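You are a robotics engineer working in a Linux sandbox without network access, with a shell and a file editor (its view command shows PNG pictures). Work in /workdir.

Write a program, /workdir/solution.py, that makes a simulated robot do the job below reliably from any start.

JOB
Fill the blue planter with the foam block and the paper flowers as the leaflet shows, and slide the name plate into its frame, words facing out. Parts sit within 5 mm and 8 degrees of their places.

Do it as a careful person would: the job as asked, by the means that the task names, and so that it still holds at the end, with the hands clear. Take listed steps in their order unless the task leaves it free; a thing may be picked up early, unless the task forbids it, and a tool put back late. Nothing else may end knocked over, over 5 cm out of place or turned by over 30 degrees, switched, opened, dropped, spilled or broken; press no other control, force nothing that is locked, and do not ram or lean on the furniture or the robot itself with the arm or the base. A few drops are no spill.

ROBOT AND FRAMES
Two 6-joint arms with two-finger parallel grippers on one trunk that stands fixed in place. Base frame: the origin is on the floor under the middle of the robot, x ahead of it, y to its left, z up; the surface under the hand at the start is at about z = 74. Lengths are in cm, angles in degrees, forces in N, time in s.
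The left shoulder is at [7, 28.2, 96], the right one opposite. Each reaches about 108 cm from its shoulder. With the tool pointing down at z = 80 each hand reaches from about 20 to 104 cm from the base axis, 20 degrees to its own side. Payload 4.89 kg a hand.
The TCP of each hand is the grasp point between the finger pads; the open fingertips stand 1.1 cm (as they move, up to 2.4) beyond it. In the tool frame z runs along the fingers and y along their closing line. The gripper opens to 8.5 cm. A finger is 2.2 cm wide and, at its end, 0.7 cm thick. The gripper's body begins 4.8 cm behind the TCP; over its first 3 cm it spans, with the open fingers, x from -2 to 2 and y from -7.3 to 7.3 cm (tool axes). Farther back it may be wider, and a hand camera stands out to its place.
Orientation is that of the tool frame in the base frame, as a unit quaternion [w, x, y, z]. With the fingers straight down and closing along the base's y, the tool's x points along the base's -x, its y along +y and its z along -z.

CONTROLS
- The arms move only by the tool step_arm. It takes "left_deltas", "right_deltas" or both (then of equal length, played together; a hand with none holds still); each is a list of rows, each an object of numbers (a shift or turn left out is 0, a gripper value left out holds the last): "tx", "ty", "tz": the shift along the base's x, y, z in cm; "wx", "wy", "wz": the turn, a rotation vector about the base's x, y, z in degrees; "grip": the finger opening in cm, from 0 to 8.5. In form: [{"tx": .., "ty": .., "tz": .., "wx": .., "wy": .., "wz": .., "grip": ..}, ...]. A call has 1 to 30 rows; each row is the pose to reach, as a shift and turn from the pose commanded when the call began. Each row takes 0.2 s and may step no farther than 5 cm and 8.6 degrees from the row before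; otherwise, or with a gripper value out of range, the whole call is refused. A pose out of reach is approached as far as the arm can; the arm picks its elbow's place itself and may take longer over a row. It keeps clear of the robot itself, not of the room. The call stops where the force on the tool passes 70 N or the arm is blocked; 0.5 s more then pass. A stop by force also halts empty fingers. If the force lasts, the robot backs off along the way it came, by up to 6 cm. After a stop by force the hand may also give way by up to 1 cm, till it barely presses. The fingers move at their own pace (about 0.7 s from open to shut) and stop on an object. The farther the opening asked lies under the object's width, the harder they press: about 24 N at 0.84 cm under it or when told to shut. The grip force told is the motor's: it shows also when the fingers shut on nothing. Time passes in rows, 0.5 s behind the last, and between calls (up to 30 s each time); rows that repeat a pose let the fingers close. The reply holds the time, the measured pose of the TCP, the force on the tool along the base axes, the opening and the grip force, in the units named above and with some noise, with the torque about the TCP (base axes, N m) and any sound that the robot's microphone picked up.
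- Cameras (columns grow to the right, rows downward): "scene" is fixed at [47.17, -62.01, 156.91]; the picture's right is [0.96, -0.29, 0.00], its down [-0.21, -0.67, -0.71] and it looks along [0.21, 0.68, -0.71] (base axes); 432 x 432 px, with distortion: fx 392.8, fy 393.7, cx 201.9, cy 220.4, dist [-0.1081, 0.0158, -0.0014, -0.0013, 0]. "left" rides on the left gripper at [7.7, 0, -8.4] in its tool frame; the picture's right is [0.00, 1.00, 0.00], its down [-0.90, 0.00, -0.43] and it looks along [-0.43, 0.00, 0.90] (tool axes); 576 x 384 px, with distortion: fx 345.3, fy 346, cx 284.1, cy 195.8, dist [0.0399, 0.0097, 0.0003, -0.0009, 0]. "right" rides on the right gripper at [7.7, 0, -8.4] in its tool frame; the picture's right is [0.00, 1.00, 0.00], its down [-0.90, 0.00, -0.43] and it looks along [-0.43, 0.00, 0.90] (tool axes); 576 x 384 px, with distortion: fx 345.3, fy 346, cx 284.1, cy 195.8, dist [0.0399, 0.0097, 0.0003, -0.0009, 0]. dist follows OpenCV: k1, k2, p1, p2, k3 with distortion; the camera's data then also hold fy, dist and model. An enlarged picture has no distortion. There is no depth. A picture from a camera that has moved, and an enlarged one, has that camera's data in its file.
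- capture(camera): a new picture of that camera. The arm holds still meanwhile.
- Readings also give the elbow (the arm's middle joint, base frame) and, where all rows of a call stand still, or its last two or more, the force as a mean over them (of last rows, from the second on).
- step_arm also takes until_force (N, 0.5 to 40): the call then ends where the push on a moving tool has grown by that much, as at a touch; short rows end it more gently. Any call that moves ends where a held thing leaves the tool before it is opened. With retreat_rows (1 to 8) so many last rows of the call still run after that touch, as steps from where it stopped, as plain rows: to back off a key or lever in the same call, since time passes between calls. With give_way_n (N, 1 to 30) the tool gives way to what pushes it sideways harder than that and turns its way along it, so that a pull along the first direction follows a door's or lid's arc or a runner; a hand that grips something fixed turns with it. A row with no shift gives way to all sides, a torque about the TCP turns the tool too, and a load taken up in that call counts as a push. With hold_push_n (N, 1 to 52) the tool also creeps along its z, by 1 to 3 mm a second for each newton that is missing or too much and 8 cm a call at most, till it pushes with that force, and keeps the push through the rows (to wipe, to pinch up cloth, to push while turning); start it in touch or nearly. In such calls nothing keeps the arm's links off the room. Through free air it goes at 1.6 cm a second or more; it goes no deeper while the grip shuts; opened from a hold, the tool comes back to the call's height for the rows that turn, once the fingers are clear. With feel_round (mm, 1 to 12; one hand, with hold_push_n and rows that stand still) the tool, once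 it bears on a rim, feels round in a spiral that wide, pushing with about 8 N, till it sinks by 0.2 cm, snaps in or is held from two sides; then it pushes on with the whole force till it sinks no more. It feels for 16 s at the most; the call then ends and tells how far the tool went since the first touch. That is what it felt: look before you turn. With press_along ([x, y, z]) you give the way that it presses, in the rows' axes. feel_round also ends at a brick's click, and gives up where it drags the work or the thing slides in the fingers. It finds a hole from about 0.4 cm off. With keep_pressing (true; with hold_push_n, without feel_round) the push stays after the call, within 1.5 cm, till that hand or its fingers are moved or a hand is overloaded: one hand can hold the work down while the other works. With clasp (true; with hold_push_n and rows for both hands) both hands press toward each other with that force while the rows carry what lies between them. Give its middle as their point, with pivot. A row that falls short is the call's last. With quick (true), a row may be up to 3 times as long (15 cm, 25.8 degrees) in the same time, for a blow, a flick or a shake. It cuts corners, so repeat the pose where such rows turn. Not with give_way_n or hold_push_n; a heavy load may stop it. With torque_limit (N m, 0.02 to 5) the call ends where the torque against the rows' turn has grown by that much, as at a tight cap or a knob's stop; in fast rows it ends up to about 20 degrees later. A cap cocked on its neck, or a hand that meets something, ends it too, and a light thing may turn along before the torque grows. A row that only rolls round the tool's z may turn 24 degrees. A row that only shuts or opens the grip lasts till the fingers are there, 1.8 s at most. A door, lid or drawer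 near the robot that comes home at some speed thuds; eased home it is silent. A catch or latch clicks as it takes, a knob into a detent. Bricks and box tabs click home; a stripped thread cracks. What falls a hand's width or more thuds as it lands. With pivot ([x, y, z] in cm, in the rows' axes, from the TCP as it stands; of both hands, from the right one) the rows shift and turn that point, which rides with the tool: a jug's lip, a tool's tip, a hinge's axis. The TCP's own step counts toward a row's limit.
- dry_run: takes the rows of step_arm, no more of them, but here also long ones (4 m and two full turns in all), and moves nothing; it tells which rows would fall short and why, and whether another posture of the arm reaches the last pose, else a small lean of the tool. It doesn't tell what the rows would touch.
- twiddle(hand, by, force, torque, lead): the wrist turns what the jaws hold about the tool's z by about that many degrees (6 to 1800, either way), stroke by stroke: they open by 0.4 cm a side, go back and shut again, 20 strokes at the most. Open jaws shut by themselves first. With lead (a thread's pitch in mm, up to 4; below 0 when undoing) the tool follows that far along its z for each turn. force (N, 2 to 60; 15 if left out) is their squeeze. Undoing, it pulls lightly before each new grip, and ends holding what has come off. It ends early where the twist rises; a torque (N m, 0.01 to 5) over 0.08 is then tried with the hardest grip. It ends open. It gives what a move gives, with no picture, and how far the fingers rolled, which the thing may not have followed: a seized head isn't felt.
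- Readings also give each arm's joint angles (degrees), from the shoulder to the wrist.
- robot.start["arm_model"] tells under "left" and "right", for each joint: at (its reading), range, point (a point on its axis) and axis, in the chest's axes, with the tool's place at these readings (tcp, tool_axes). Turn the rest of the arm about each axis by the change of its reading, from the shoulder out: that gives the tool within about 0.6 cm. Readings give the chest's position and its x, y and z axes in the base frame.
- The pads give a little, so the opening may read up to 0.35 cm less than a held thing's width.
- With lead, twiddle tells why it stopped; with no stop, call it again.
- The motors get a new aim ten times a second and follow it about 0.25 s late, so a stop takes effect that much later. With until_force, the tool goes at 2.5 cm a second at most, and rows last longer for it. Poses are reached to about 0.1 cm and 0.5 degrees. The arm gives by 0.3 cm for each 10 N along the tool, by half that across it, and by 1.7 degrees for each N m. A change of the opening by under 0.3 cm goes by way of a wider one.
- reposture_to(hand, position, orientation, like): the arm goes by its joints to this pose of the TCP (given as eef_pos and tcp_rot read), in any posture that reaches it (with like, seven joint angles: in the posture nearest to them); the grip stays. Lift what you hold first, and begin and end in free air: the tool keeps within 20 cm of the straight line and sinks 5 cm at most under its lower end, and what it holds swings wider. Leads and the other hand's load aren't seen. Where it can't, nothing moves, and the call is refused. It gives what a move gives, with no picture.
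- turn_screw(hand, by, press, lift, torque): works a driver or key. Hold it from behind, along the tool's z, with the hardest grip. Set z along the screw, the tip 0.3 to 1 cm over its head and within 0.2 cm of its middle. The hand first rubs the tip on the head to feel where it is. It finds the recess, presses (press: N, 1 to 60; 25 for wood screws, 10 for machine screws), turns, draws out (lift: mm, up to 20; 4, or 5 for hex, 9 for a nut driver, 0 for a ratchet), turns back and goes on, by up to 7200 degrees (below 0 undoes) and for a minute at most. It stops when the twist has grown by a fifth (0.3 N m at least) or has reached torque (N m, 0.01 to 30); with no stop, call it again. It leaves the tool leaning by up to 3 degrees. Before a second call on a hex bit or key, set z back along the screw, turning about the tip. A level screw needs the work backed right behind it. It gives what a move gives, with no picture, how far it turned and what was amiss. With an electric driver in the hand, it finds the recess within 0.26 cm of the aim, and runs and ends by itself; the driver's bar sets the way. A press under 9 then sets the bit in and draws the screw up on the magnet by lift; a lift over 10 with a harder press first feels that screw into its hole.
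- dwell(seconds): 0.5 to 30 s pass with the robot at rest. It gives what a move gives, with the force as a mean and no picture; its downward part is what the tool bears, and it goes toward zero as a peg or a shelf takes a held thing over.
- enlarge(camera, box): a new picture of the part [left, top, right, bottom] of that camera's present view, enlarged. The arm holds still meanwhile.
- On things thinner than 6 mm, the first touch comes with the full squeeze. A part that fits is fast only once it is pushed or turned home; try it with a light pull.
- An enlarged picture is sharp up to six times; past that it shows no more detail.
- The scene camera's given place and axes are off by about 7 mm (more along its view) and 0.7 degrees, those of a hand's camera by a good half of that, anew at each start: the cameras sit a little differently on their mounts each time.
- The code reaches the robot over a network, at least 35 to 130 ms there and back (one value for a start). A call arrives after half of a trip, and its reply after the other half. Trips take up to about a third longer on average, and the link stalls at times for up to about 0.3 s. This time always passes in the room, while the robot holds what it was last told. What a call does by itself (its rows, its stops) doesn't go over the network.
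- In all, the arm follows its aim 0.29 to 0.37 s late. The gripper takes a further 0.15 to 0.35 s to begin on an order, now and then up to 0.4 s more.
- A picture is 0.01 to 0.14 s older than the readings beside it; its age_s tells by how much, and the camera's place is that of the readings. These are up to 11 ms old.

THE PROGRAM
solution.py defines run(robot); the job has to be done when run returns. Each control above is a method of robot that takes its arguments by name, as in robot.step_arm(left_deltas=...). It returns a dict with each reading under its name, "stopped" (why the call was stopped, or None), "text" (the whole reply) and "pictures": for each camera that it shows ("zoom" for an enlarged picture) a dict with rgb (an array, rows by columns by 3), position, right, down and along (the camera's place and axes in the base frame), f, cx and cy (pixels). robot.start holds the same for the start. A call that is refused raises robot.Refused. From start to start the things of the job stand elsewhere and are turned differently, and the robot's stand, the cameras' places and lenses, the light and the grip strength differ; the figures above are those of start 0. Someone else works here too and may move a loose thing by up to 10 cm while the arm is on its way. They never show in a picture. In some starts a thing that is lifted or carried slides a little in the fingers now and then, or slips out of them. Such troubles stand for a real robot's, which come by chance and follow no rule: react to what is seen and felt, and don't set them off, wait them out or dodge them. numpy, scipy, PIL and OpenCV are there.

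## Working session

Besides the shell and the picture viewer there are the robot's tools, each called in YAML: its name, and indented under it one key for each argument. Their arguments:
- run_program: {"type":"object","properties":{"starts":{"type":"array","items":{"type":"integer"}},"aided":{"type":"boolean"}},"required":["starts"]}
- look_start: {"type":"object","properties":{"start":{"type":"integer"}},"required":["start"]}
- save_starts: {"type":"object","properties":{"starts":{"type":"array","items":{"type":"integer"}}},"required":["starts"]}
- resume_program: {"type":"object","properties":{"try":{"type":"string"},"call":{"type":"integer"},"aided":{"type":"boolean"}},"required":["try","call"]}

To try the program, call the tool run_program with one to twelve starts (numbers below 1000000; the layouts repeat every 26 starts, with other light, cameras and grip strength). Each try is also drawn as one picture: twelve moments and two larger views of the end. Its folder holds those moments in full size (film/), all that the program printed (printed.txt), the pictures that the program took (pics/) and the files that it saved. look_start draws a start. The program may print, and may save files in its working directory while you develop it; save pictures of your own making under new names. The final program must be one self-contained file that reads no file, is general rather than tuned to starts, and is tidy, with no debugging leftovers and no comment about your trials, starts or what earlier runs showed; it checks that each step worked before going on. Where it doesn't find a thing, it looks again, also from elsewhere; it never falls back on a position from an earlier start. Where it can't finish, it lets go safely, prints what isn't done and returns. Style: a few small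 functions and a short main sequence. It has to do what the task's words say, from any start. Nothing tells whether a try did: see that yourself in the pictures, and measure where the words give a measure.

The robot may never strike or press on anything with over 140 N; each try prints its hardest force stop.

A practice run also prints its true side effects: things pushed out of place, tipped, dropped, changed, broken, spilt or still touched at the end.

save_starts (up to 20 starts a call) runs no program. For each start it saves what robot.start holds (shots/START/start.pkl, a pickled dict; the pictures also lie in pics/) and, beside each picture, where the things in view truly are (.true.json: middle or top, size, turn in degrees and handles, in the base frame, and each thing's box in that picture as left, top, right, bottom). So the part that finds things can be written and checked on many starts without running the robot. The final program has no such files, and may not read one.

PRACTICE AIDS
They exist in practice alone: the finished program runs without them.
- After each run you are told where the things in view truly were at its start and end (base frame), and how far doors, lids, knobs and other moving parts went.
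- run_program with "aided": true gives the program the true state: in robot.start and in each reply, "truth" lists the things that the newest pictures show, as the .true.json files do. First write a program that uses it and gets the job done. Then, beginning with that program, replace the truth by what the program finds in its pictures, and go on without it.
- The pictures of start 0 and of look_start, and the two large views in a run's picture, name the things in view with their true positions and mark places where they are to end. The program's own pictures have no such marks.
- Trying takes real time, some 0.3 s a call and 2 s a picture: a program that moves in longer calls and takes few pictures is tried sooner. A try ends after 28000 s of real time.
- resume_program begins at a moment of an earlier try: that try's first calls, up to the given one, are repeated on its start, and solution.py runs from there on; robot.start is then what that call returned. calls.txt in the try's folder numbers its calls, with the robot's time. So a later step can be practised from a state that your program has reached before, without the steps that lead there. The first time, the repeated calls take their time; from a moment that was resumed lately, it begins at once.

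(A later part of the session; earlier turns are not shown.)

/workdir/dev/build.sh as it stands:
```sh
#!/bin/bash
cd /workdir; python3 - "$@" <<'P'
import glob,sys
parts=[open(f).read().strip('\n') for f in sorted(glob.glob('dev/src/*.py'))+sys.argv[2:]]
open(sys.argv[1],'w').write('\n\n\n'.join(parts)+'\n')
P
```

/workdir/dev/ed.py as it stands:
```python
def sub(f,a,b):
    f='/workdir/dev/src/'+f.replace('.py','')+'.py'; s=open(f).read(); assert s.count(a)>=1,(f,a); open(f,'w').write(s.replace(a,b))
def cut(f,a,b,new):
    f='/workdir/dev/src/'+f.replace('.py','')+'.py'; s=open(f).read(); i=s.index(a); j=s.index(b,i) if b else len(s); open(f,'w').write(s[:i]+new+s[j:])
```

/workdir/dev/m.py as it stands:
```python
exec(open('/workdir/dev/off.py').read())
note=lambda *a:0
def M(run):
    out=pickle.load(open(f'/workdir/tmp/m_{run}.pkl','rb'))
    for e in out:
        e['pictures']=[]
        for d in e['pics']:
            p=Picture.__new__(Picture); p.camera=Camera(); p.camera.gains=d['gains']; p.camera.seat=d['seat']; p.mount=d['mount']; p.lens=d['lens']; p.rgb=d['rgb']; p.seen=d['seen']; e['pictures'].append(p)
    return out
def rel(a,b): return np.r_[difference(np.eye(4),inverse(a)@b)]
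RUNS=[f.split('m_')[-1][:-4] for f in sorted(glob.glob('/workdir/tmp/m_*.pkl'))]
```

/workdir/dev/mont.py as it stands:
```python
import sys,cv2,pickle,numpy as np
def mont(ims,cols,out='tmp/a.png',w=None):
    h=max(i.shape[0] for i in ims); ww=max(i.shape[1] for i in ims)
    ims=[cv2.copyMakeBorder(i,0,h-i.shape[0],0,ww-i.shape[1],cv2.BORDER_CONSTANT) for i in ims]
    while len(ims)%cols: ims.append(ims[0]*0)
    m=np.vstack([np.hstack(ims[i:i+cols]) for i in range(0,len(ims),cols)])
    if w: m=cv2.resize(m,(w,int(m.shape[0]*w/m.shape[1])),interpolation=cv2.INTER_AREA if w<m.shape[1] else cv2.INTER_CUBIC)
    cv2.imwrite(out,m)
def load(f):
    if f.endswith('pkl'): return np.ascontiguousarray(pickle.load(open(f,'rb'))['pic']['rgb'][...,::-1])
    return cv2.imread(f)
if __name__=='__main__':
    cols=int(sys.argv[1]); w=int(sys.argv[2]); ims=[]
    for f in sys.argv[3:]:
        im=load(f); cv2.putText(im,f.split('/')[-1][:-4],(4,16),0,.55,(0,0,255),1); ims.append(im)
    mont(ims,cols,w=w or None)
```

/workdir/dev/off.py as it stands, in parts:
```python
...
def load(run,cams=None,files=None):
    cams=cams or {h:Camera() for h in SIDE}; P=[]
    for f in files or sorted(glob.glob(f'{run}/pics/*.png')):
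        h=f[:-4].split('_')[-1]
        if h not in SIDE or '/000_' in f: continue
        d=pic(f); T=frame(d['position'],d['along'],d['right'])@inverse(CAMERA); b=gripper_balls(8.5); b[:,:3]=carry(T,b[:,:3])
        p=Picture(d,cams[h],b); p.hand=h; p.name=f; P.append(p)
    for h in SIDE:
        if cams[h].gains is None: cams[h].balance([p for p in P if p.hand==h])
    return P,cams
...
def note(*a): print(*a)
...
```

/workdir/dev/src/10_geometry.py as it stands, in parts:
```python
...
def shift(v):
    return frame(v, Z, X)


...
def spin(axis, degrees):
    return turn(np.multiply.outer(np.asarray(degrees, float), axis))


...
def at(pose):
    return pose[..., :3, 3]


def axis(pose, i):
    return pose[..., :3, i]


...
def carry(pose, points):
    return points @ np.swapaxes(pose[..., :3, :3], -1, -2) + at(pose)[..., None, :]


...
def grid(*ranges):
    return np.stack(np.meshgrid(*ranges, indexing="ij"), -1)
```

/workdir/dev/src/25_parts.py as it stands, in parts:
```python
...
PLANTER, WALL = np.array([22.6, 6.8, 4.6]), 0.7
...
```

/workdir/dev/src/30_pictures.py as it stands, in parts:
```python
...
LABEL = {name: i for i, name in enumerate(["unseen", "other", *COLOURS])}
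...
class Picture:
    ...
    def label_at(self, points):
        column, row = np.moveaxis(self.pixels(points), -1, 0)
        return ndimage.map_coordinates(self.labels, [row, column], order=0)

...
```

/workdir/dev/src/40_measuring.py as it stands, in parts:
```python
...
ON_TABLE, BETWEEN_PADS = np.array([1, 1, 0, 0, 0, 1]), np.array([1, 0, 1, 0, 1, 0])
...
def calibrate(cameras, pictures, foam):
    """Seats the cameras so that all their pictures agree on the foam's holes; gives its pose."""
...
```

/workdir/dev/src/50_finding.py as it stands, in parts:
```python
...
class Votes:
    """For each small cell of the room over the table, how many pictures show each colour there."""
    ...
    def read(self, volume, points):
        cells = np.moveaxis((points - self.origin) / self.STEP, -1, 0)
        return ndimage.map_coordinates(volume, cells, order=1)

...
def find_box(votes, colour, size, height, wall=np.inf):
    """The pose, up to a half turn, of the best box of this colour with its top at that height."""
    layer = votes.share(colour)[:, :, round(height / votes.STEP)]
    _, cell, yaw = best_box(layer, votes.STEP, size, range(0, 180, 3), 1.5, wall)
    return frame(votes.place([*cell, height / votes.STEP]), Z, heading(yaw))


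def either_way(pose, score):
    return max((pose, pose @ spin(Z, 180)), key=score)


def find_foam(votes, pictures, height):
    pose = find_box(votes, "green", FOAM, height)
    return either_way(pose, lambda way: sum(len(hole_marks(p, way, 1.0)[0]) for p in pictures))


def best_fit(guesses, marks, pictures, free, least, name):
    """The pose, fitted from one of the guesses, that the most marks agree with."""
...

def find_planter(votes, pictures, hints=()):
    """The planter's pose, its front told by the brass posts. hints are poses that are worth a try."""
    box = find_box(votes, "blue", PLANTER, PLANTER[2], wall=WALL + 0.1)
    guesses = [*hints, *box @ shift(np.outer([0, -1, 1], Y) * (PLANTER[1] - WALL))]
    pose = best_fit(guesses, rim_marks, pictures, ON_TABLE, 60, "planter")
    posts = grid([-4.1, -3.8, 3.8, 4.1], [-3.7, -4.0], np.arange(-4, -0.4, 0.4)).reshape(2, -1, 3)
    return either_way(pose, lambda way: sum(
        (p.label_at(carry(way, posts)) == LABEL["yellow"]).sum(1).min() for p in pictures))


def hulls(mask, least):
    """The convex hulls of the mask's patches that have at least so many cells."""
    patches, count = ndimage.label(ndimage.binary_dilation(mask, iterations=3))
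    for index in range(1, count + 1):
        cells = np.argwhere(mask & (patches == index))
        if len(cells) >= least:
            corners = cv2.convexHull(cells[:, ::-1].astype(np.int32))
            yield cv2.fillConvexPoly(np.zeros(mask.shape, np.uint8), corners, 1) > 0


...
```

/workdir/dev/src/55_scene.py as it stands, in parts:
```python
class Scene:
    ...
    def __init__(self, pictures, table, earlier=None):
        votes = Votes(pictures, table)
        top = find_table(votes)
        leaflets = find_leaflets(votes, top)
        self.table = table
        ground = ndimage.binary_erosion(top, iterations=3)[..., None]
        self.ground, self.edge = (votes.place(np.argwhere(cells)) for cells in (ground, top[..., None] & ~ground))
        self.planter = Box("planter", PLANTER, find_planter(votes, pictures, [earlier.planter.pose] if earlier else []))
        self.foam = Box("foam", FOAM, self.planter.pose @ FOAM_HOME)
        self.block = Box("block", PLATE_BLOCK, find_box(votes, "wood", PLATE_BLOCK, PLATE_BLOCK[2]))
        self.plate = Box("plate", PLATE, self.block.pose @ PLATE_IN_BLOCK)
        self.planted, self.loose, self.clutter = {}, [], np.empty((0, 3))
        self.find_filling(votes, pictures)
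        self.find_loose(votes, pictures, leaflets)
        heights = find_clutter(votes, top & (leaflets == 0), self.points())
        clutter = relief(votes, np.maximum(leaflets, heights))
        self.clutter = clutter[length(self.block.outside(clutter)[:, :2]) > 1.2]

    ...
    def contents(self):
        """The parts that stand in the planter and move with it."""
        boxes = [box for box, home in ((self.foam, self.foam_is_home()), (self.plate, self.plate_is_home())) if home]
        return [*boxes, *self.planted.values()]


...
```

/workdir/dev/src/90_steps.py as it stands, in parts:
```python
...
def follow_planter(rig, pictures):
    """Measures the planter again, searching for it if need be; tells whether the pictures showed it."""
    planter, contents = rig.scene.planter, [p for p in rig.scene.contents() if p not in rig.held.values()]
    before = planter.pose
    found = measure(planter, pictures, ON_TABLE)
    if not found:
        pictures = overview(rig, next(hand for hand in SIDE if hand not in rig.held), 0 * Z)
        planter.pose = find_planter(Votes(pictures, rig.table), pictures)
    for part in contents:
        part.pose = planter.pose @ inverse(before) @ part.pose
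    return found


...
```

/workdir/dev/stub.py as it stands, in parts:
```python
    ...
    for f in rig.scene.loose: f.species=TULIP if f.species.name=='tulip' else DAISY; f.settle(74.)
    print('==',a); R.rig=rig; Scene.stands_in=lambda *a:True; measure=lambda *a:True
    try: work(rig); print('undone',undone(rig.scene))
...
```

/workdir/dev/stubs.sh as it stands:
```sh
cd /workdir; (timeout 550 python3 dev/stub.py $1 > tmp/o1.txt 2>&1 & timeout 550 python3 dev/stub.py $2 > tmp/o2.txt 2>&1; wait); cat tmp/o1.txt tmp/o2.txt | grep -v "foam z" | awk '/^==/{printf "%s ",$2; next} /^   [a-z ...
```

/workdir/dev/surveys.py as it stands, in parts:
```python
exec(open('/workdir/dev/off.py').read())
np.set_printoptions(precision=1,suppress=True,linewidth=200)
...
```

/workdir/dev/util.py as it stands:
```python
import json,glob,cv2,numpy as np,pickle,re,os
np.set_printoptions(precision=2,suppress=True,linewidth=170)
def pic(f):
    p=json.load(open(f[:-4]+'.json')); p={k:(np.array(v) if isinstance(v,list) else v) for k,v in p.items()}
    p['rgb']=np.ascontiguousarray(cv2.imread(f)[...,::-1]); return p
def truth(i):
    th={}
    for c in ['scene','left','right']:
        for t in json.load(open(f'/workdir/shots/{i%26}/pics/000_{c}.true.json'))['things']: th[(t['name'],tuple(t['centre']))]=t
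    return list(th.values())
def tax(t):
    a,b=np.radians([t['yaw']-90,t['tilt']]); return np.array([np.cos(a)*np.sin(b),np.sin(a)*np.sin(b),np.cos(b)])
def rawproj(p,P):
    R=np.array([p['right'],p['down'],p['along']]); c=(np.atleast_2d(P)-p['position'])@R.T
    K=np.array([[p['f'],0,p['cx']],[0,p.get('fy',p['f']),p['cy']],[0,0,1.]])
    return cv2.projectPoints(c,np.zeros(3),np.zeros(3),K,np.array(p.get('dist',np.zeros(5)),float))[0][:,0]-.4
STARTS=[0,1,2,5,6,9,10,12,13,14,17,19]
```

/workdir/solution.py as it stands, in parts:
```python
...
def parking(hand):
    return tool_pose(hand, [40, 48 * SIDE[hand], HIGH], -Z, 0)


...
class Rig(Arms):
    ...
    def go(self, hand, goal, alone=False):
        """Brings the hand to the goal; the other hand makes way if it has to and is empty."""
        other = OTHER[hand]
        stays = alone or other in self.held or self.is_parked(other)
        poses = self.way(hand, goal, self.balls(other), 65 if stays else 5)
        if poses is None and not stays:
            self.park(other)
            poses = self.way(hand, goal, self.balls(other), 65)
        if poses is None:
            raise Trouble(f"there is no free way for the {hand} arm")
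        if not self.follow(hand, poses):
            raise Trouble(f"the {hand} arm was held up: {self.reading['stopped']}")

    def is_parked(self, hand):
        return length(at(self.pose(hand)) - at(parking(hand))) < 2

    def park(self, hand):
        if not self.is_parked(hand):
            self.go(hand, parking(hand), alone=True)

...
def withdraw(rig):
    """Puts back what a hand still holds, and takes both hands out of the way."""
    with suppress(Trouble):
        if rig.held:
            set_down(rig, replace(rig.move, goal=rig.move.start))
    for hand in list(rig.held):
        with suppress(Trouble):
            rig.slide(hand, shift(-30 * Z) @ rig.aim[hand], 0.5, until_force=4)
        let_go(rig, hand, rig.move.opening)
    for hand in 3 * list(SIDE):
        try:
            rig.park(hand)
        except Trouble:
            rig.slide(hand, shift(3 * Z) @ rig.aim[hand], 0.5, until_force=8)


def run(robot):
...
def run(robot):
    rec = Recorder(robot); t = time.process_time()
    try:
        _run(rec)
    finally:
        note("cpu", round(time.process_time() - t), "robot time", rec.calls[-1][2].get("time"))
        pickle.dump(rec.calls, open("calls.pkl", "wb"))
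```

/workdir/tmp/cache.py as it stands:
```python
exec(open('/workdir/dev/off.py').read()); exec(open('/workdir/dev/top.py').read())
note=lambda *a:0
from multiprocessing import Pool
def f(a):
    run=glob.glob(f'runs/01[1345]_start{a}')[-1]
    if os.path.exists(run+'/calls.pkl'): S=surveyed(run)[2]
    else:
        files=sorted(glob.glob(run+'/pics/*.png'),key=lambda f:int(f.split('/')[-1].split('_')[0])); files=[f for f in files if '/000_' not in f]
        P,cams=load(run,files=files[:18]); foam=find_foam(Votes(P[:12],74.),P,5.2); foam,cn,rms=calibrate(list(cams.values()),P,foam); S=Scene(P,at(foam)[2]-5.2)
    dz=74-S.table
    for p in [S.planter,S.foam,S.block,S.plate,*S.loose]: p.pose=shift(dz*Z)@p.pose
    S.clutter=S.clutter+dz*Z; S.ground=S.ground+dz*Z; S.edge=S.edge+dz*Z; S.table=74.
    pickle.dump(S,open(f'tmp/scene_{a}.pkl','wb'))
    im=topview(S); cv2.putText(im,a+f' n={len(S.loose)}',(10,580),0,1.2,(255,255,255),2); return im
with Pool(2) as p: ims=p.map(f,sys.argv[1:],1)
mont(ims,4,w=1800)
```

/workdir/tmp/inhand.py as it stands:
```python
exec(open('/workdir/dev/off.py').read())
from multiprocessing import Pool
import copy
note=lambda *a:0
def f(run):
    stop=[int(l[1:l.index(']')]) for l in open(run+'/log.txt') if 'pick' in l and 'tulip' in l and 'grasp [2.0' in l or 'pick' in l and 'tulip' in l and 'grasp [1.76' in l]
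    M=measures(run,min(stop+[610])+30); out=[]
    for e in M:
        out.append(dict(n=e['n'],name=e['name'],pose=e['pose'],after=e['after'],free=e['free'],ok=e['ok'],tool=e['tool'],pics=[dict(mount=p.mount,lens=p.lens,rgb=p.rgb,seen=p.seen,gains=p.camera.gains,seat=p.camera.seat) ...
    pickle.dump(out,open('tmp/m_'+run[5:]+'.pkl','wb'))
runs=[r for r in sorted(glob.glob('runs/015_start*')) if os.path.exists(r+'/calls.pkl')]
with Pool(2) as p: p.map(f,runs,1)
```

```bash
cd /workdir; cat > tmp/e.py <<'E'
import sys; sys.path.insert(0,'dev')
from ed import *
cut('50_finding','def find_planter','def hulls','''def find_planter(votes, pictures, earlier=None):
    """The planter's pose. Its front is told by the brass posts, or by an earlier scene once it has contents."""
    def posts_seen(way):
        posts = carry(way, grid([-4.1, -3.8, 3.8, 4.1], [-3.7, -4.0], np.arange(-4, -0.4, 0.4)).reshape(2, -1, 3))
        return sum(np.sum(p.label_at(posts) == LABEL["yellow"], 1).min() for p in pictures)

    box = find_box(votes, "blue", PLANTER, PLANTER[2], wall=WALL + 0.1)
    guesses = [*box @ shift(np.outer([0, -1, 1], Y) * (PLANTER[1] - WALL))] + ([earlier.planter.pose] if earlier else [])
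    pose = best_fit(guesses, rim_marks, pictures, ON_TABLE, 60, "planter")
    note("posts", posts_seen(pose), posts_seen(pose @ spin(Z, 180)), axis(pose, 1))
    if earlier and earlier.contents():
        return either_way(pose, lambda way: axis(way, 0) @ axis(earlier.planter.pose, 0))
    return either_way(pose, posts_seen)


''')
sub('55_scene','[earlier.planter.pose] if earlier else []','earlier')
sub('90_steps','find_planter(Votes(pictures, rig.table), pictures)','find_planter(Votes(pictures, rig.table), pictures, rig.scene)')
E
python tmp/e.py; cat > tmp/t.py <<'E'
exec(open('/workdir/dev/off.py').read())
from multiprocessing import Pool
def f(run):
    global note
    out=[]; note=lambda *a:out.append(a[1:]) if a[0]=='posts' else 0
    files=sorted(glob.glob(run+'/pics/*.png'),key=lambda f:int(f.split('/')[-1].split('_')[0])); files=[f for f in files if '/000_' not in f]
    P,cams=load(run,files=files[:18]); foam=find_foam(Votes(P[:12],74.),P,5.2); foam,cn,rms=calibrate(list(cams.values()),P,foam)
    find_planter(Votes(P,at(foam)[2]-5.2),P); a,b,y=out[0]
    return f'{run[5:]} near/far {(a,b) if y[0]>0 else (b,a)}'.replace('np.int64','')
with Pool(2) as p: print(*p.map(f,sorted(glob.glob('runs/008_*')+glob.glob('runs/01[145]_*')),1),sep='; ')
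E
python tmp/t.py
```

```text
008_start0 near/far ((115), (0)); 008_start1 near/far ((40), (0)); 008_start10 near/far ((141), (0)); 008_start12 near/far ((141), (0)); 008_start13 near/far ((117), (0)); 008_start14 near/far ((103), (0)); 008_start17 near/far ((134), (0)); 008_start19 near/far ((0), (7)); 008_start2 near/far ((0), (87)); 008_start5 near/far ((0), (62)); 008_start6 near/far ((0), (36)); 008_start9 near/far ((0), (26)); 011_start15 near/far ((191), (0)); 011_start21 near/far ((18), (0)); 011_start22 near/far ((0), (12)); 011_start25 near/far ((235), (4)); 014_start26 near/far ((133), (0)); 014_start29 near/far ((282), (0)); 014_start32 near/far ((0), (25)); 014_start39 near/far ((214), (0)); 015_start64 near/far ((151), (0)); 015_start66 near/far ((208), (0)); 015_start69 near/far ((212), (0)); 015_start71 near/far ((0), (3)); 015_start72 near/far ((228), (0)); 015_start73 near/far ((26), (0)); 015_start74 near/far ((0), (3)); 015_start75 near/far ((190), (0)); 015_start76 near/far ((212), (0)); 015_start77 near/far ((240), (6))
```

```bash
cd /workdir; cat > tmp/e.py <<'E'
import sys; sys.path.insert(0,'dev')
from ed import *
sub('50_finding','''    return either_way(pose, posts_seen)
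''','''    return either_way(pose, lambda way: posts_seen(way) - 4 * axis(way, 1)[0])    # far posts hardly show
''')
sub('50_finding','''    note("posts", posts_seen(pose), posts_seen(pose @ spin(Z, 180)), axis(pose, 1))
''','')
s=open('dev/stub.py').read().replace("Scene.stands_in=lambda *a:True; measure=lambda *a:True","Scene.stands_in=lambda *a:True; measure=lambda *a:True")
open('dev/stub.py','w').write(s)
E
python tmp/e.py; python tmp/cache.py 26 7 29 32 39 64 66 69 71 72 73 74 75 76 77 15;  bash dev/stubs.sh "64 75 74 77 66 26 7 29" "32 39 69 71 72 73 76 15"
```

```text
64 plr/1/-1.2 for/1/-1.6 ret/r/4.6 yet/r/4.2 ort/l/4.8 ort/r/4.2 put/l/15.8 put/r/4.8 put/r/4.2 whd/r/3.2 whd/r/2.5 pid/r/3.3 pid/r/2.2 undone [] calls 243 rows 3159 cpu 18 carried 1041 off 0 near edge 0 high 112
75 ort/l/15.9 ret/r/15.6 plr/1/-1.2 fol/1/-1.6 ret/r/4.3 yet/l/4.5 put/l/4.5 ort/l/4.4 whd/r/3.2 pid/r/2.7 whd/r/2.7 undone [] calls 205 rows 2558 cpu 16 carried 828 off 0 near edge 17 high 40
74 ort/l/4.9 pll/0/-2.8 pll/2/-1.2 fol/1/-1.6 ret/l/4.5 yet/l/4.5 put/l/4.5 ort/l/4.4 whd/r/3.3 pid/l/3.2 whd/r/2.3 undone [] calls 205 rows 2677 cpu 13 carried 934 off 0 near edge 6 high 62
77 yet/r/4.8 pid/r/3.6 plr/1/-1.2 for/1/-1.6 ret/l/4.6 yet/r/4.4 put/l/4.6 ort/l/4.6 whd/r/3.2 pid/r/3.2 whd/r/3.6 whd/r/3.2 undone [] calls 202 rows 2486 cpu 16 carried 910 off 1 near edge 23 high 101
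66 yet/r/15.8 ret/r/15.8 plr/1/-1.2 for/1/-1.6 ret/r/4.3 yet/r/4.3 put/r/4.5 ort/l/4.6 whd/r/2.7 pid/r/3.2 whd/r/3.3 whd/r/3.2 undone [] calls 210 rows 2671 cpu 22 carried 922 off 0 near edge 18 high 78
26 yet/l/4.8 put/l/4.8 plr/1/-1.2 fol/1/-1.6 ret/l/4.6 yet/r/4.4 put/l/4.3 ort/l/4.5 whd/r/3.2 pid/r/3.2 whd/r/3.2 undone [] calls 199 rows 2502 cpu 17 carried 852 off 1 near edge 27 high 96
7 yet/l/15.6 ort/r/4.8 plr/1/-1.2 fol/1/-1.6 ret/l/4.6 yet/l/4.4 put/l/4.6 ort/r/4.4 whd/r/3.2 pid/r/3.2 whd/r/3.2 undone [] calls 201 rows 2547 cpu 15 carried 876 off 7 near edge 16 high 110
29 yet/r/15.4 plr/1/-1.2 for/1/-1.6 yet/r/4.4 ort/r/4.6 ret/l/15.8 ret/r/4.4 put/l/4.6 whd/r/3.2 pid/r/3.2 whd/r/3.2 undone [] calls 197 rows 2523 cpu 14 carried 912 off 0 near edge 0 high 134
32 plr/0/-2.8 ort/r/15.6 plr/1/-1.2 for/1/-1.6 ret/l/4.6 yet/l/4.6 put/r/4.5 ort/r/4.4 whd/r/3.2 pid/r/3.2 whd/r/3.2 undone [] calls 198 rows 2479 cpu 15 carried 912 off 6 near edge 47 high 55
39 ret/r/4.8 plr/1/-1.2 for/1/-1.6 ret/r/4.4 yet/r/4.6 put/l/4.5 ort/l/4.6 whd/r/3.2 pid/r/3.2 whd/r/2.7 undone [] calls 186 rows 2399 cpu 15 carried 869 off 0 near edge 0 high 203
69 ret/r/4.8 plr/1/-1.2 for/1/-1.6 ret/r/4.4 yet/l/4.6 put/l/4.6 ort/l/15.6 ort/r/4.4 whd/l/3.3 whd/r/3.2 pid/r/3.6 pid/r/3.2 undone [] calls 211 rows 2633 cpu 17 carried 960 off 9 near edge 67 high 151
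71 ret/r/15.8 yet/l/4.7 plr/1/-2.8 plr/1/-1.2 for/1/-1.6 ret/r/4.4 yet/l/4.4 put/l/4.6 TROUBLE there is no free way for the right arm ['<module>', 'work', 'plant_all', 'plant', 'pick_up', 'pick_up', 'park', 'go'] calls 116 rows 1429 cpu 8 carried 517 off 3 near edge 7 high 26
72 ort/r/4.9 plr/1/-1.2 for/1/-1.6 ret/r/4.6 put/r/4.6 ort/r/4.4 yet/l/4.8 yet/r/4.4 whd/r/3.4 pid/r/3.2 whd/r/3.2 undone [] calls 198 rows 2496 cpu 16 carried 951 off 0 near edge 0 high 195
73 yet/r/4.8 ret/l/15.8 plr/1/-1.2 fol/1/-1.6 ret/l/4.4 yet/r/4.3 put/l/4.6 ort/l/4.6 whd/r/2.7 pid/r/2.7 whd/r/2.9 undone [] calls 208 rows 2641 cpu 15 carried 907 off 0 near edge 16 high 69
76 ort/l/4.8 plr/1/-1.2 for/1/-1.6 ret/r/4.6 yet/r/4.4 put/l/4.6 ort/r/4.4 whd/r/3.2 pid/r/3.2 whd/r/3.2 undone [] calls 185 rows 2378 cpu 16 carried 838 off 0 near edge 2 high 120
15 yet/l/15.5 put/r/4.8 plr/2/-1.2 for/1/-1.6 yet/l/4.3 put/r/4.3 ort/r/4.6 ret/l/4.6 whd/l/3.2 pid/r/3.2 whd/r/3.2 undone [] calls 204 rows 2559 cpu 17 carried 919 off 0 near edge 42 high 155
```

```bash
cd /workdir; cat > tmp/e.py <<'E'
import sys; sys.path.insert(0,'dev')
from ed import *
sub('60_moving','''            self.park(other)
''','''            self.park(other, alone=True)
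''')
sub('60_moving','''    def park(self, hand):
        if not self.is_parked(hand):
            self.go(hand, parking(hand), alone=True)''','''    def park(self, hand, alone=False):
        if not self.is_parked(hand):
            self.go(hand, parking(hand), alone)''')
sub('90_steps','''            rig.park(hand)
        except''','''            rig.park(hand, alone=True)
        except''')
E
python tmp/e.py; bash dev/stubs.sh "71" "72"; dev/build.sh solution.py dev/rec.py; python -m pyflakes solution.py 2>/dev/null | head
```

```text
71 ret/r/15.8 yet/l/4.7 plr/1/-2.8 plr/1/-1.2 for/1/-1.6 ret/r/4.4 yet/l/4.4 put/l/4.6 ort/r/4.5 whd/r/3.2 pid/l/3.2 whd/r/3.2 undone [] calls 217 rows 2762 cpu 14 carried 962 off 4 near edge 30 high 70
72 ort/r/4.9 plr/1/-1.2 for/1/-1.6 ret/r/4.6 put/r/4.6 ort/r/4.4 yet/l/4.8 yet/r/4.4 whd/r/3.4 pid/r/3.2 whd/r/3.2 undone [] calls 198 rows 2496 cpu 16 carried 951 off 0 near edge 0 high 195
```

run_program:
  starts: [100,103,101,90,92,80,83,88]

```text
start 100: the program ran to its end; ended at 1312 s after 445 calls; force stops 0; side effects: none; picture: runs/016_start100/film.png
truly, at the start (base frame, cm): blue planter middle [85.1, 8.6, 76.3], turned 90.0 degrees; dry foam block middle [70.2, 8.7, 76.6], turned 94.0 degrees; red crepe tulip middle [85.2, 38.7, 75.0], turned 0.0 degrees; yellow crepe tulip middle [90.6, 30.1, 75.2], turned 174.0 degrees; purple crepe tulip middle [61.2, 29.4, 75.2], turned 180.0 degrees; orange crepe tulip middle [79.3, 16.9, 80.8], turned 16.0 degrees; white crepe daisy middle [79.8, -27.0, 75.2], turned 93.0 degrees; pink crepe daisy middle [64.4, -20.8, 75.2], turned -113.0 degrees; white crepe daisy middle [98.8, -19.2, 75.2], turned -178.0 degrees; name plate middle [65.2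, -9.0, 76.9], turned -51.0 degrees; slotted block middle [65.2, -9.0, 74.9], turned -51.0 degrees; brass bush middle [69.8, -36.0, 74.9], turned -90.0 degrees; black shafted roller middle [80.8, -35.5, 80.8], turned -90.0 degrees; stem block middle [79.8, -15.0, 75.7], turned -90.0 degrees; brass bush middle [69.8, -42.0, 74.9], turned -90.0 degrees; silver shafted roller middle [80.8, -42.5, 80.4], turned -90.0 degrees
truly, at the end (base frame, cm): blue planter middle [84.4, 8.1, 76.3], turned -91.0 degrees; dry foam block middle [84.7, 8.1, 77.4], turned -91.0 degrees; red crepe tulip middle [86.3, 16.3, 85.8], turned 90.0 degrees; yellow crepe tulip middle [86.2, 10.9, 85.8], turned 99.0 degrees; purple crepe tulip middle [86.2, 5.5, 85.8], turned 89.0 degrees; orange crepe tulip middle [85.9, -0.3, 85.8], turned 130.0 degrees; white crepe daisy middle [83.5, 13.5, 80.3], turned 93.0 degrees; pink crepe daisy middle [83.4, 8.1, 80.3], turned 89.0 degrees; white crepe daisy middle [83.3, 2.7, 80.4], turned 98.0 degrees; name plate middle [81.1, 8.2, 77.6], turned -91.0 degrees; black thumb nut middle [66.8, -52.0, 74.8], turned -90.0 degrees; black thumb nut middle [66.8, -59.0, 74.8], turned -90.0 degrees; brass bush middle [69.8, -42.0, 74.9], turned -90.0 degrees
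Looking again, because the foam is not seen to sit in its place.
The planter is filled.

start 103: the program ran to its end; ended at 1533 s after 538 calls; force stops 0; side effects: none; picture: runs/016_start103/film.png
truly, at the start (base frame, cm): blue planter middle [78.7, -2.3, 76.3], turned -88.0 degrees; dry foam block middle [66.4, -4.5, 76.6], turned -114.0 degrees; red crepe tulip middle [64.8, 23.2, 75.2], turned -21.0 degrees; yellow crepe tulip middle [75.5, 7.0, 79.6], turned -1.0 degrees; purple crepe tulip middle [58.2, 13.7, 75.2], turned 14.0 degrees; orange crepe tulip middle [90.1, 17.9, 75.2], turned 164.0 degrees; white crepe daisy middle [70.3, -32.2, 75.2], turned 177.0 degrees; pink crepe daisy middle [89.0, -5.6, 75.2], turned 37.0 degrees; white crepe daisy middle [99.3, -25.8, 75.2], turned 99.0 degrees; name plate middle [63.1, -27.7, 76.9], turned -89.0 degrees; slotted block middle [63.1, -27.7, 74.9], turned -89.0 degrees; stem block middle [76.2, 20.2, 76.2], turned -84.0 degrees; stem block middle [79.8, -25.0, 75.7], turned -90.0 degrees; brass bush middle [69.8, -46.0, 74.9], turned -90.0 degrees
truly, at the end (base frame, cm): blue planter middle [78.9, -2.8, 76.3], turned -88.0 degrees; dry foam block middle [79.3, -2.8, 77.4], turned -88.0 degrees; red crepe tulip middle [80.4, 5.1, 85.8], turned 81.0 degrees; yellow crepe tulip middle [80.7, -0.2, 85.8], turned 40.0 degrees; purple crepe tulip middle [80.6, -5.7, 85.8], turned 98.0 degrees; orange crepe tulip middle [81.0, -10.8, 85.8], turned 89.0 degrees; white crepe daisy middle [77.8, 2.5, 80.3], turned 124.0 degrees; pink crepe daisy middle [77.9, -2.9, 80.3], turned 83.0 degrees; white crepe daisy middle [78.2, -8.3, 80.3], turned 68.0 degrees; name plate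 middle [75.6, -2.9, 77.6], turned -88.0 degrees; brass bush middle [69.8, -46.0, 74.9], turned -90.0 degrees; brass bush middle [69.8, -52.0, 74.9], turned -90.0 degrees; black thumb nut middle [66.8, -62.0, 74.8], turned -90.0 degrees
Looking again, because the plate cannot be reached.
Looking again, because a step that was done seems to be undone.
Looking again, because the fingers did not get the white daisy.
Looking again, because the white daisy slipped out of the fingers.
The planter is filled.

start 101: the program ran to its end; ended at 1235 s after 454 calls; force stops 0; side effects: none; picture: runs/016_start101/film.png
truly, at the start (base frame, cm): blue planter middle [80.6, 1.1, 76.3], turned -122.0 degrees; dry foam block middle [64.6, 3.4, 76.6], turned -88.0 degrees; red crepe tulip middle [75.6, 18.3, 75.2], turned -73.0 degrees; yellow crepe tulip middle [89.1, 24.7, 75.2], turned -176.0 degrees; purple crepe tulip middle [57.8, 0.0, 75.2], turned 177.0 degrees; orange crepe tulip middle [75.8, 17.8, 76.4], turned -107.0 degrees; white crepe daisy middle [100.3, -24.5, 75.2], turned -31.0 degrees; pink crepe daisy middle [69.1, -30.5, 75.2], turned -4.0 degrees; white crepe daisy middle [60.5, -31.4, 75.2], turned 9.0 degrees; name plate middle [61.6, -17.4, 76.9], turned -92.0 degrees; brass bush middle [69.8, -41.0, 74.9], turned -90.0 degrees; slotted block middle [61.6, -17.4, 74.9], turned -92.0 degrees; brass bush middle [69.8, -47.0, 74.9], turned -90.0 degrees; black shafted roller middle [80.8, -40.5, 80.8], turned -90.0 degrees; silver shafted roller middle [80.8, -47.5, 80.4], turned -90.0 degrees; black thumb nut middle [66.8, -57.0, 74.8], turned -90.0 degrees
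truly, at the end (base frame, cm): blue planter middle [80.7, 0.7, 76.3], turned -122.0 degrees; dry foam block middle [80.9, 0.5, 77.4], turned -122.0 degrees; red crepe tulip middle [86.5, 6.8, 85.8], turned 64.0 degrees; yellow crepe tulip middle [83.5, 1.9, 85.8], turned 52.0 degrees; purple crepe tulip middle [80.4, -2.5, 85.8], turned 86.0 degrees; orange crepe tulip middle [77.9, -6.9, 85.8], turned -138.0 degrees; white crepe daisy middle [76.9, -3.3, 80.4], turned 58.0 degrees; pink crepe daisy middle [79.8, 1.2, 80.3], turned 67.0 degrees; white crepe daisy middle [82.7, 5.8, 80.3], turned 88.0 degrees; name plate middle [77.9, 2.5, 77.6], turned -122.0 degrees; black thumb nut middle [66.8, -57.0, 74.8], turned -90.0 degrees; brass bush middle [69.8, -47.0, 74.9], turned -90.0 degrees; brass bush middle [69.8, -41.0, 74.9], turned -90.0 degrees
Looking again, because there is no free way for the left arm.
The planter is filled.

start 90: the program crashed; ended at 1788 s after 621 calls; force stops 0; side effects: none; picture: runs/016_start90/film.png
truly, at the start (base frame, cm): blue planter middle [76.9, -9.3, 76.3], turned -39.0 degrees; dry foam block middle [59.1, -6.7, 76.6], turned -86.0 degrees; red crepe tulip middle [59.7, 14.3, 75.2], turned 9.0 degrees; yellow crepe tulip middle [69.8, 11.3, 80.3], turned 4.0 degrees; purple crepe tulip middle [80.7, 15.4, 75.2], turned -13.0 degrees; orange crepe tulip middle [84.2, 22.9, 75.0], turned 8.0 degrees; white crepe daisy middle [59.2, -38.8, 75.2], turned -70.0 degrees; pink crepe daisy middle [86.4, -29.1, 75.2], turned -96.0 degrees; white crepe daisy middle [80.6, -37.1, 75.2], turned -57.0 degrees; name plate middle [56.8, -24.5, 76.9], turned -73.0 degrees; stem block middle [70.8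, 17.0, 76.2], turned -90.0 degrees; black shafted roller middle [75.8, -50.5, 80.8], turned -90.0 degrees; stem block middle [73.0, -28.5, 75.7], turned -96.0 degrees; brass bush middle [64.8, -51.0, 74.9], turned -90.0 degrees; slotted block middle [56.8, -24.5, 74.9], turned -73.0 degrees; silver shafted roller middle [75.8, -57.5, 80.4], turned -90.0 degrees
truly, at the end (base frame, cm): blue planter middle [79.3, -7.0, 76.3], turned -43.0 degrees; dry foam block middle [79.5, -6.8, 77.4], turned -43.0 degrees; red crepe tulip middle [74.6, -0.2, 85.8], turned 117.0 degrees; yellow crepe tulip middle [78.6, -3.9, 85.8], turned 86.0 degrees; purple crepe tulip middle [82.5, -7.5, 85.8], turned 114.0 degrees; orange crepe tulip middle [86.5, -11.2, 85.8], turned 85.0 degrees; white crepe daisy middle [74.7, -4.1, 80.3], turned 157.0 degrees; pink crepe daisy middle [76.7, -9.8, 82.0], turned 133.0 degrees; white crepe daisy middle [78.6, -7.8, 80.3], turned 138.0 degrees; name plate middle [77.1, -9.5, 77.6], turned -43.0 degrees; stem block middle [73.0, -28.5, 75.7], turned -96.0 degrees; slotted block middle [56.8, -24.5, 74.9], turned -73.0 degrees; leaflet middle [103.1, -1.6, 87.3], turned -100.0 degrees; black shafted roller middle [75.8, -50.5, 80.8], turned -90.0 degrees
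Looking again, because the pink daisy does not stand in its hole.
Looking again, because a step that was done seems to be undone.
Looking again, because a pink daisy is not to be seen.
Looking again, because a pink daisy is not to be seen.
Looking again, because a white daisy is not to be seen.
Looking again, because a step that was done seems to be undone.
Traceback (most recent call last):
  File "solution.py", line 1652, in run
    _run(rec)
    ~~~~^^^^^
  File "solution.py", line 1612, in run
    survey(rig, number)
    ~~~~~~^^^^^^^^^^^^^
  File "solution.py", line 1183, in survey
    pictures = [picture for hand in SIDE for picture in overview(rig, hand, offset)]
                                                        ~~~~~~~~^^^^^^^^^^^^^^^^^^^
  File "solution.py", line 1136, in overview
    pictures.append(rig.picture(hand))
                    ~~~~~~~~~~~^^^^^^
  File "solution.py", line 984, in picture
    data = self.robot.capture(camera=hand)["pictures"][hand]
           ~~~~~~~~~~~~~~~~~~^^^^^^^^^^^^^
  File "solution.py", line 1639, in call
    if STATE["n"] >= 1000 or time.time() - STATE["t0"] > 1800: raise SystemError("dev budget used up")
                                                               ^^^^^^^^^^^^^^^^^^^^^^^^^^^^^^^^^^^^^^^
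SystemError: dev budget used up

start 92: the program ran to its end; ended at 1080 s after 370 calls; force stops 0; side effects: none; picture: runs/016_start92/film.png
truly, at the start (base frame, cm): blue planter middle [68.2, -7.8, 76.3], turned -104.0 degrees; dry foam block middle [50.4, -7.7, 76.6], turned -92.0 degrees; red crepe tulip middle [74.7, 17.3, 75.2], turned 168.0 degrees; yellow crepe tulip middle [73.8, 18.1, 76.6], turned -174.0 degrees; purple crepe tulip middle [41.4, -4.7, 75.2], turned -8.0 degrees; orange crepe tulip middle [55.2, 9.9, 75.2], turned 90.0 degrees; white crepe daisy middle [65.3, -42.8, 75.2], turned -112.0 degrees; pink crepe daisy middle [57.9, -16.4, 75.2], turned -104.0 degrees; white crepe daisy middle [77.8, -28.8, 75.2], turned -28.0 degrees; name plate middle [53.3, -26.5, 76.9], turned -84.0 degrees; black shafted roller middle [65.8, -50.5, 80.8], turned -90.0 degrees; silver shafted roller middle [65.8, -57.5, 80.4], turned -90.0 degrees; brass bush middle [54.8, -51.0, 74.9], turned -90.0 degrees; roller block middle [65.8, -54.0, 75.3], turned -90.0 degrees; brass bush middle [54.8, -57.0, 74.9], turned -90.0 degrees; stem block middle [64.8, -30.0, 75.7], turned -90.0 degrees
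truly, at the end (base frame, cm): blue planter middle [68.2, -8.1, 76.3], turned -104.0 degrees; dry foam block middle [68.6, -8.3, 77.4], turned -104.0 degrees; red crepe tulip middle [71.6, -0.7, 85.8], turned 120.0 degrees; yellow crepe tulip middle [70.5, -6.2, 85.8], turned -73.0 degrees; pink crepe daisy middle [67.3, -8.0, 80.3], turned 75.0 degrees; white crepe daisy middle [68.6, -2.7, 80.3], turned 74.0 degrees; name plate middle [64.9, -7.4, 77.6], turned -104.0 degrees; brass bush middle [54.8, -51.0, 74.9], turned -90.0 degrees; brass bush middle [54.8, -57.0, 74.9], turned -90.0 degrees; black shafted roller middle [65.8, -50.5, 80.8], turned -90.0 degrees; silver shafted roller middle [65.8, -57.5, 80.4], turned -90.0 degrees; black thumb nut middle [51.8, -67.0, 74.8], turned -90.0 degrees; slotted block middle [53.3, -26.5, 74.9], turned -84.0 degrees; roller block middle [65.8, -54.0, 75.3], turned -90.0 degrees; black thumb nut middle [51.8, -74.0, 74.8], turned -90.0 degrees; stem block middle [64.8, -30.0, 75.7], turned -90.0 degrees
The planter is filled.

start 80: the program ran to its end; ended at 1046 s after 353 calls; force stops 0; side effects: none; picture: runs/016_start80/film.png
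truly, at the start (base frame, cm): blue planter middle [70.0, -9.2, 76.3], turned 57.0 degrees; dry foam block middle [54.6, -16.0, 76.6], turned 95.0 degrees; red crepe tulip middle [77.9, 7.0, 75.2], turned 19.0 degrees; yellow crepe tulip middle [48.1, 0.5, 75.0], turned 128.0 degrees; purple crepe tulip middle [59.8, 20.2, 75.2], turned 104.0 degrees; orange crepe tulip middle [57.6, -4.1, 75.2], turned 9.0 degrees; white crepe daisy middle [82.4, -49.4, 75.2], turned 98.0 degrees; pink crepe daisy middle [83.6, -38.2, 75.2], turned -47.0 degrees; white crepe daisy middle [53.4, -42.9, 75.2], turned -78.0 degrees; name plate middle [54.8, -33.5, 76.9], turned -90.0 degrees; slotted block middle [54.8, -33.5, 74.9], turned -90.0 degrees; stem block middle [69.8, -35.0, 75.7], turned -90.0 degrees; stem block middle [65.8, 12.0, 76.2], turned -90.0 degrees; brass bush middle [59.8, -56.0, 74.9], turned -90.0 degrees; black shafted roller middle [70.8, -55.5, 80.8], turned -90.0 degrees; brass bush middle [59.8, -62.0, 74.9], turned -90.0 degrees
truly, at the end (base frame, cm): blue planter middle [69.6, -9.1, 76.3], turned -123.0 degrees; dry foam block middle [70.0, -9.3, 77.4], turned -123.0 degrees; red crepe tulip middle [75.5, -3.2, 85.8], turned 55.0 degrees; yellow crepe tulip middle [72.7, -7.5, 85.8], turned 52.0 degrees; purple crepe tulip middle [69.8, -12.1, 85.8], turned 88.0 degrees; orange crepe tulip middle [66.7, -16.5, 85.8], turned 73.0 degrees; white crepe daisy middle [66.0, -13.1, 80.3], turned 83.0 degrees; pink crepe daisy middle [68.9, -8.5, 80.3], turned 84.0 degrees; white crepe daisy middle [71.8, -4.0, 80.3], turned 88.0 degrees; name plate middle [66.8, -7.3, 77.6], turned -123.0 degrees; slotted block middle [54.8, -33.5, 74.9], turned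 -90.0 degrees; brass bush middle [59.8, -56.0, 74.9], turned -90.0 degrees; brass bush middle [59.8, -62.0, 74.9], turned -90.0 degrees; black shafted roller middle [70.8, -55.5, 80.8], turned -90.0 degrees; black thumb nut middle [56.8, -72.0, 74.8], turned -90.0 degrees; silver shafted roller middle [70.8, -62.5, 80.4], turned -90.0 degrees
The planter is filled.

start 83: the program ran to its end; ended at 1138 s after 394 calls; force stops 0; side effects: none; picture: runs/016_start83/film.png
truly, at the start (base frame, cm): blue planter middle [74.3, -9.0, 76.3], turned 91.0 degrees; dry foam block middle [64.8, -7.9, 76.6], turned -93.0 degrees; red crepe tulip middle [93.2, 11.7, 76.6], turned 47.0 degrees; yellow crepe tulip middle [86.1, -1.5, 75.2], turned -26.0 degrees; purple crepe tulip middle [92.7, 15.7, 75.2], turned -33.0 degrees; orange crepe tulip middle [66.4, 7.9, 75.2], turned 79.0 degrees; white crepe daisy middle [70.2, -42.6, 75.2], turned 85.0 degrees; pink crepe daisy middle [91.7, -44.5, 75.2], turned 167.0 degrees; white crepe daisy middle [88.2, -17.1, 75.2], turned 84.0 degrees; name plate middle [63.4, -29.3, 76.9], turned -109.0 degrees; slotted block middle [63.4, -29.3, 74.9], turned -109.0 degrees; stem block middle [74.4, 17.3, 76.2], turned -89.0 degrees; stem block middle [79.8, -30.0, 75.7], turned -90.0 degrees; brass bush middle [69.8, -51.0, 74.9], turned -90.0 degrees; black shafted roller middle [80.8, -50.5, 80.8], turned -90.0 degrees; brass bush middle [69.8, -57.0, 74.9], turned -90.0 degrees
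truly, at the end (base frame, cm): blue planter middle [73.9, -9.3, 76.3], turned -88.0 degrees; dry foam block middle [74.2, -9.2, 77.4], turned -89.0 degrees; red crepe tulip middle [75.3, -1.3, 85.8], turned -76.0 degrees; yellow crepe tulip middle [75.6, -6.7, 85.8], turned 133.0 degrees; purple crepe tulip middle [75.8, -11.8, 85.8], turned 62.0 degrees; orange crepe tulip middle [75.5, -17.4, 85.8], turned 92.0 degrees; white crepe daisy middle [72.8, -3.8, 80.3], turned 112.0 degrees; pink crepe daisy middle [72.9, -9.2, 80.3], turned 91.0 degrees; white crepe daisy middle [73.0, -14.6, 80.3], turned 53.0 degrees; name plate middle [70.6, -9.4, 77.6], turned -88.0 degrees; brass bush middle [69.8, -51.0, 74.9], turned -90.0 degrees; slotted block middle [63.5, -29.3, 74.9], turned -109.0 degrees
Looking again, because the plate is not seen to sit in its place.
The planter is filled.

start 88: the program ran to its end; ended at 1213 s after 419 calls; force stops 0; side effects: none; picture: runs/016_start88/film.png
truly, at the start (base frame, cm): blue planter middle [73.4, 2.5, 76.3], turned -92.0 degrees; dry foam block middle [56.3, 8.2, 76.6], turned 97.0 degrees; red crepe tulip middle [90.4, 21.3, 76.6], turned 56.0 degrees; yellow crepe tulip middle [90.8, 10.3, 75.2], turned -32.0 degrees; purple crepe tulip middle [87.6, 19.2, 75.2], turned -40.0 degrees; orange crepe tulip middle [59.3, 27.7, 75.2], turned 178.0 degrees; white crepe daisy middle [65.3, 5.0, 75.2], turned -5.0 degrees; pink crepe daisy middle [86.6, -25.7, 75.2], turned 18.0 degrees; white crepe daisy middle [58.6, -24.5, 75.2], turned 109.0 degrees; name plate middle [60.8, -11.8, 76.9], turned -66.0 degrees; stem block middle [70.8, 27.0, 76.2], turned -90.0 degrees; slotted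 block middle [60.8, -11.8, 74.9], turned -66.0 degrees; stem block middle [74.8, -20.0, 75.7], turned -90.0 degrees; black shafted roller middle [75.8, -40.5, 80.8], turned -90.0 degrees; brass bush middle [64.8, -41.0, 74.9], turned -90.0 degrees
truly, at the end (base frame, cm): blue planter middle [73.4, 2.1, 76.3], turned -92.0 degrees; dry foam block middle [73.9, 2.2, 77.4], turned -92.0 degrees; red crepe tulip middle [75.7, 10.0, 85.8], turned -147.0 degrees; yellow crepe tulip middle [75.5, 4.7, 85.8], turned 47.0 degrees; purple crepe tulip middle [75.1, -0.8, 85.8], turned 31.0 degrees; orange crepe tulip middle [74.9, -6.2, 85.8], turned 88.0 degrees; white crepe daisy middle [72.4, -3.2, 80.3], turned 50.0 degrees; pink crepe daisy middle [72.6, 2.2, 80.3], turned 96.0 degrees; white crepe daisy middle [72.8, 7.6, 80.3], turned 109.0 degrees; name plate middle [70.2, 2.1, 77.6], turned -92.0 degrees; black thumb nut middle [61.8, -57.0, 74.8], turned -90.0 degrees; brass bush middle [64.8, -47.0, 74.9], turned -90.0 degrees; brass bush middle [64.8, -41.0, 74.9], turned -90.0 degrees; black thumb nut middle [61.8, -64.0, 74.8], turned -90.0 degrees
Looking again, because the fingers did not get the foam.
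The planter is filled.
```

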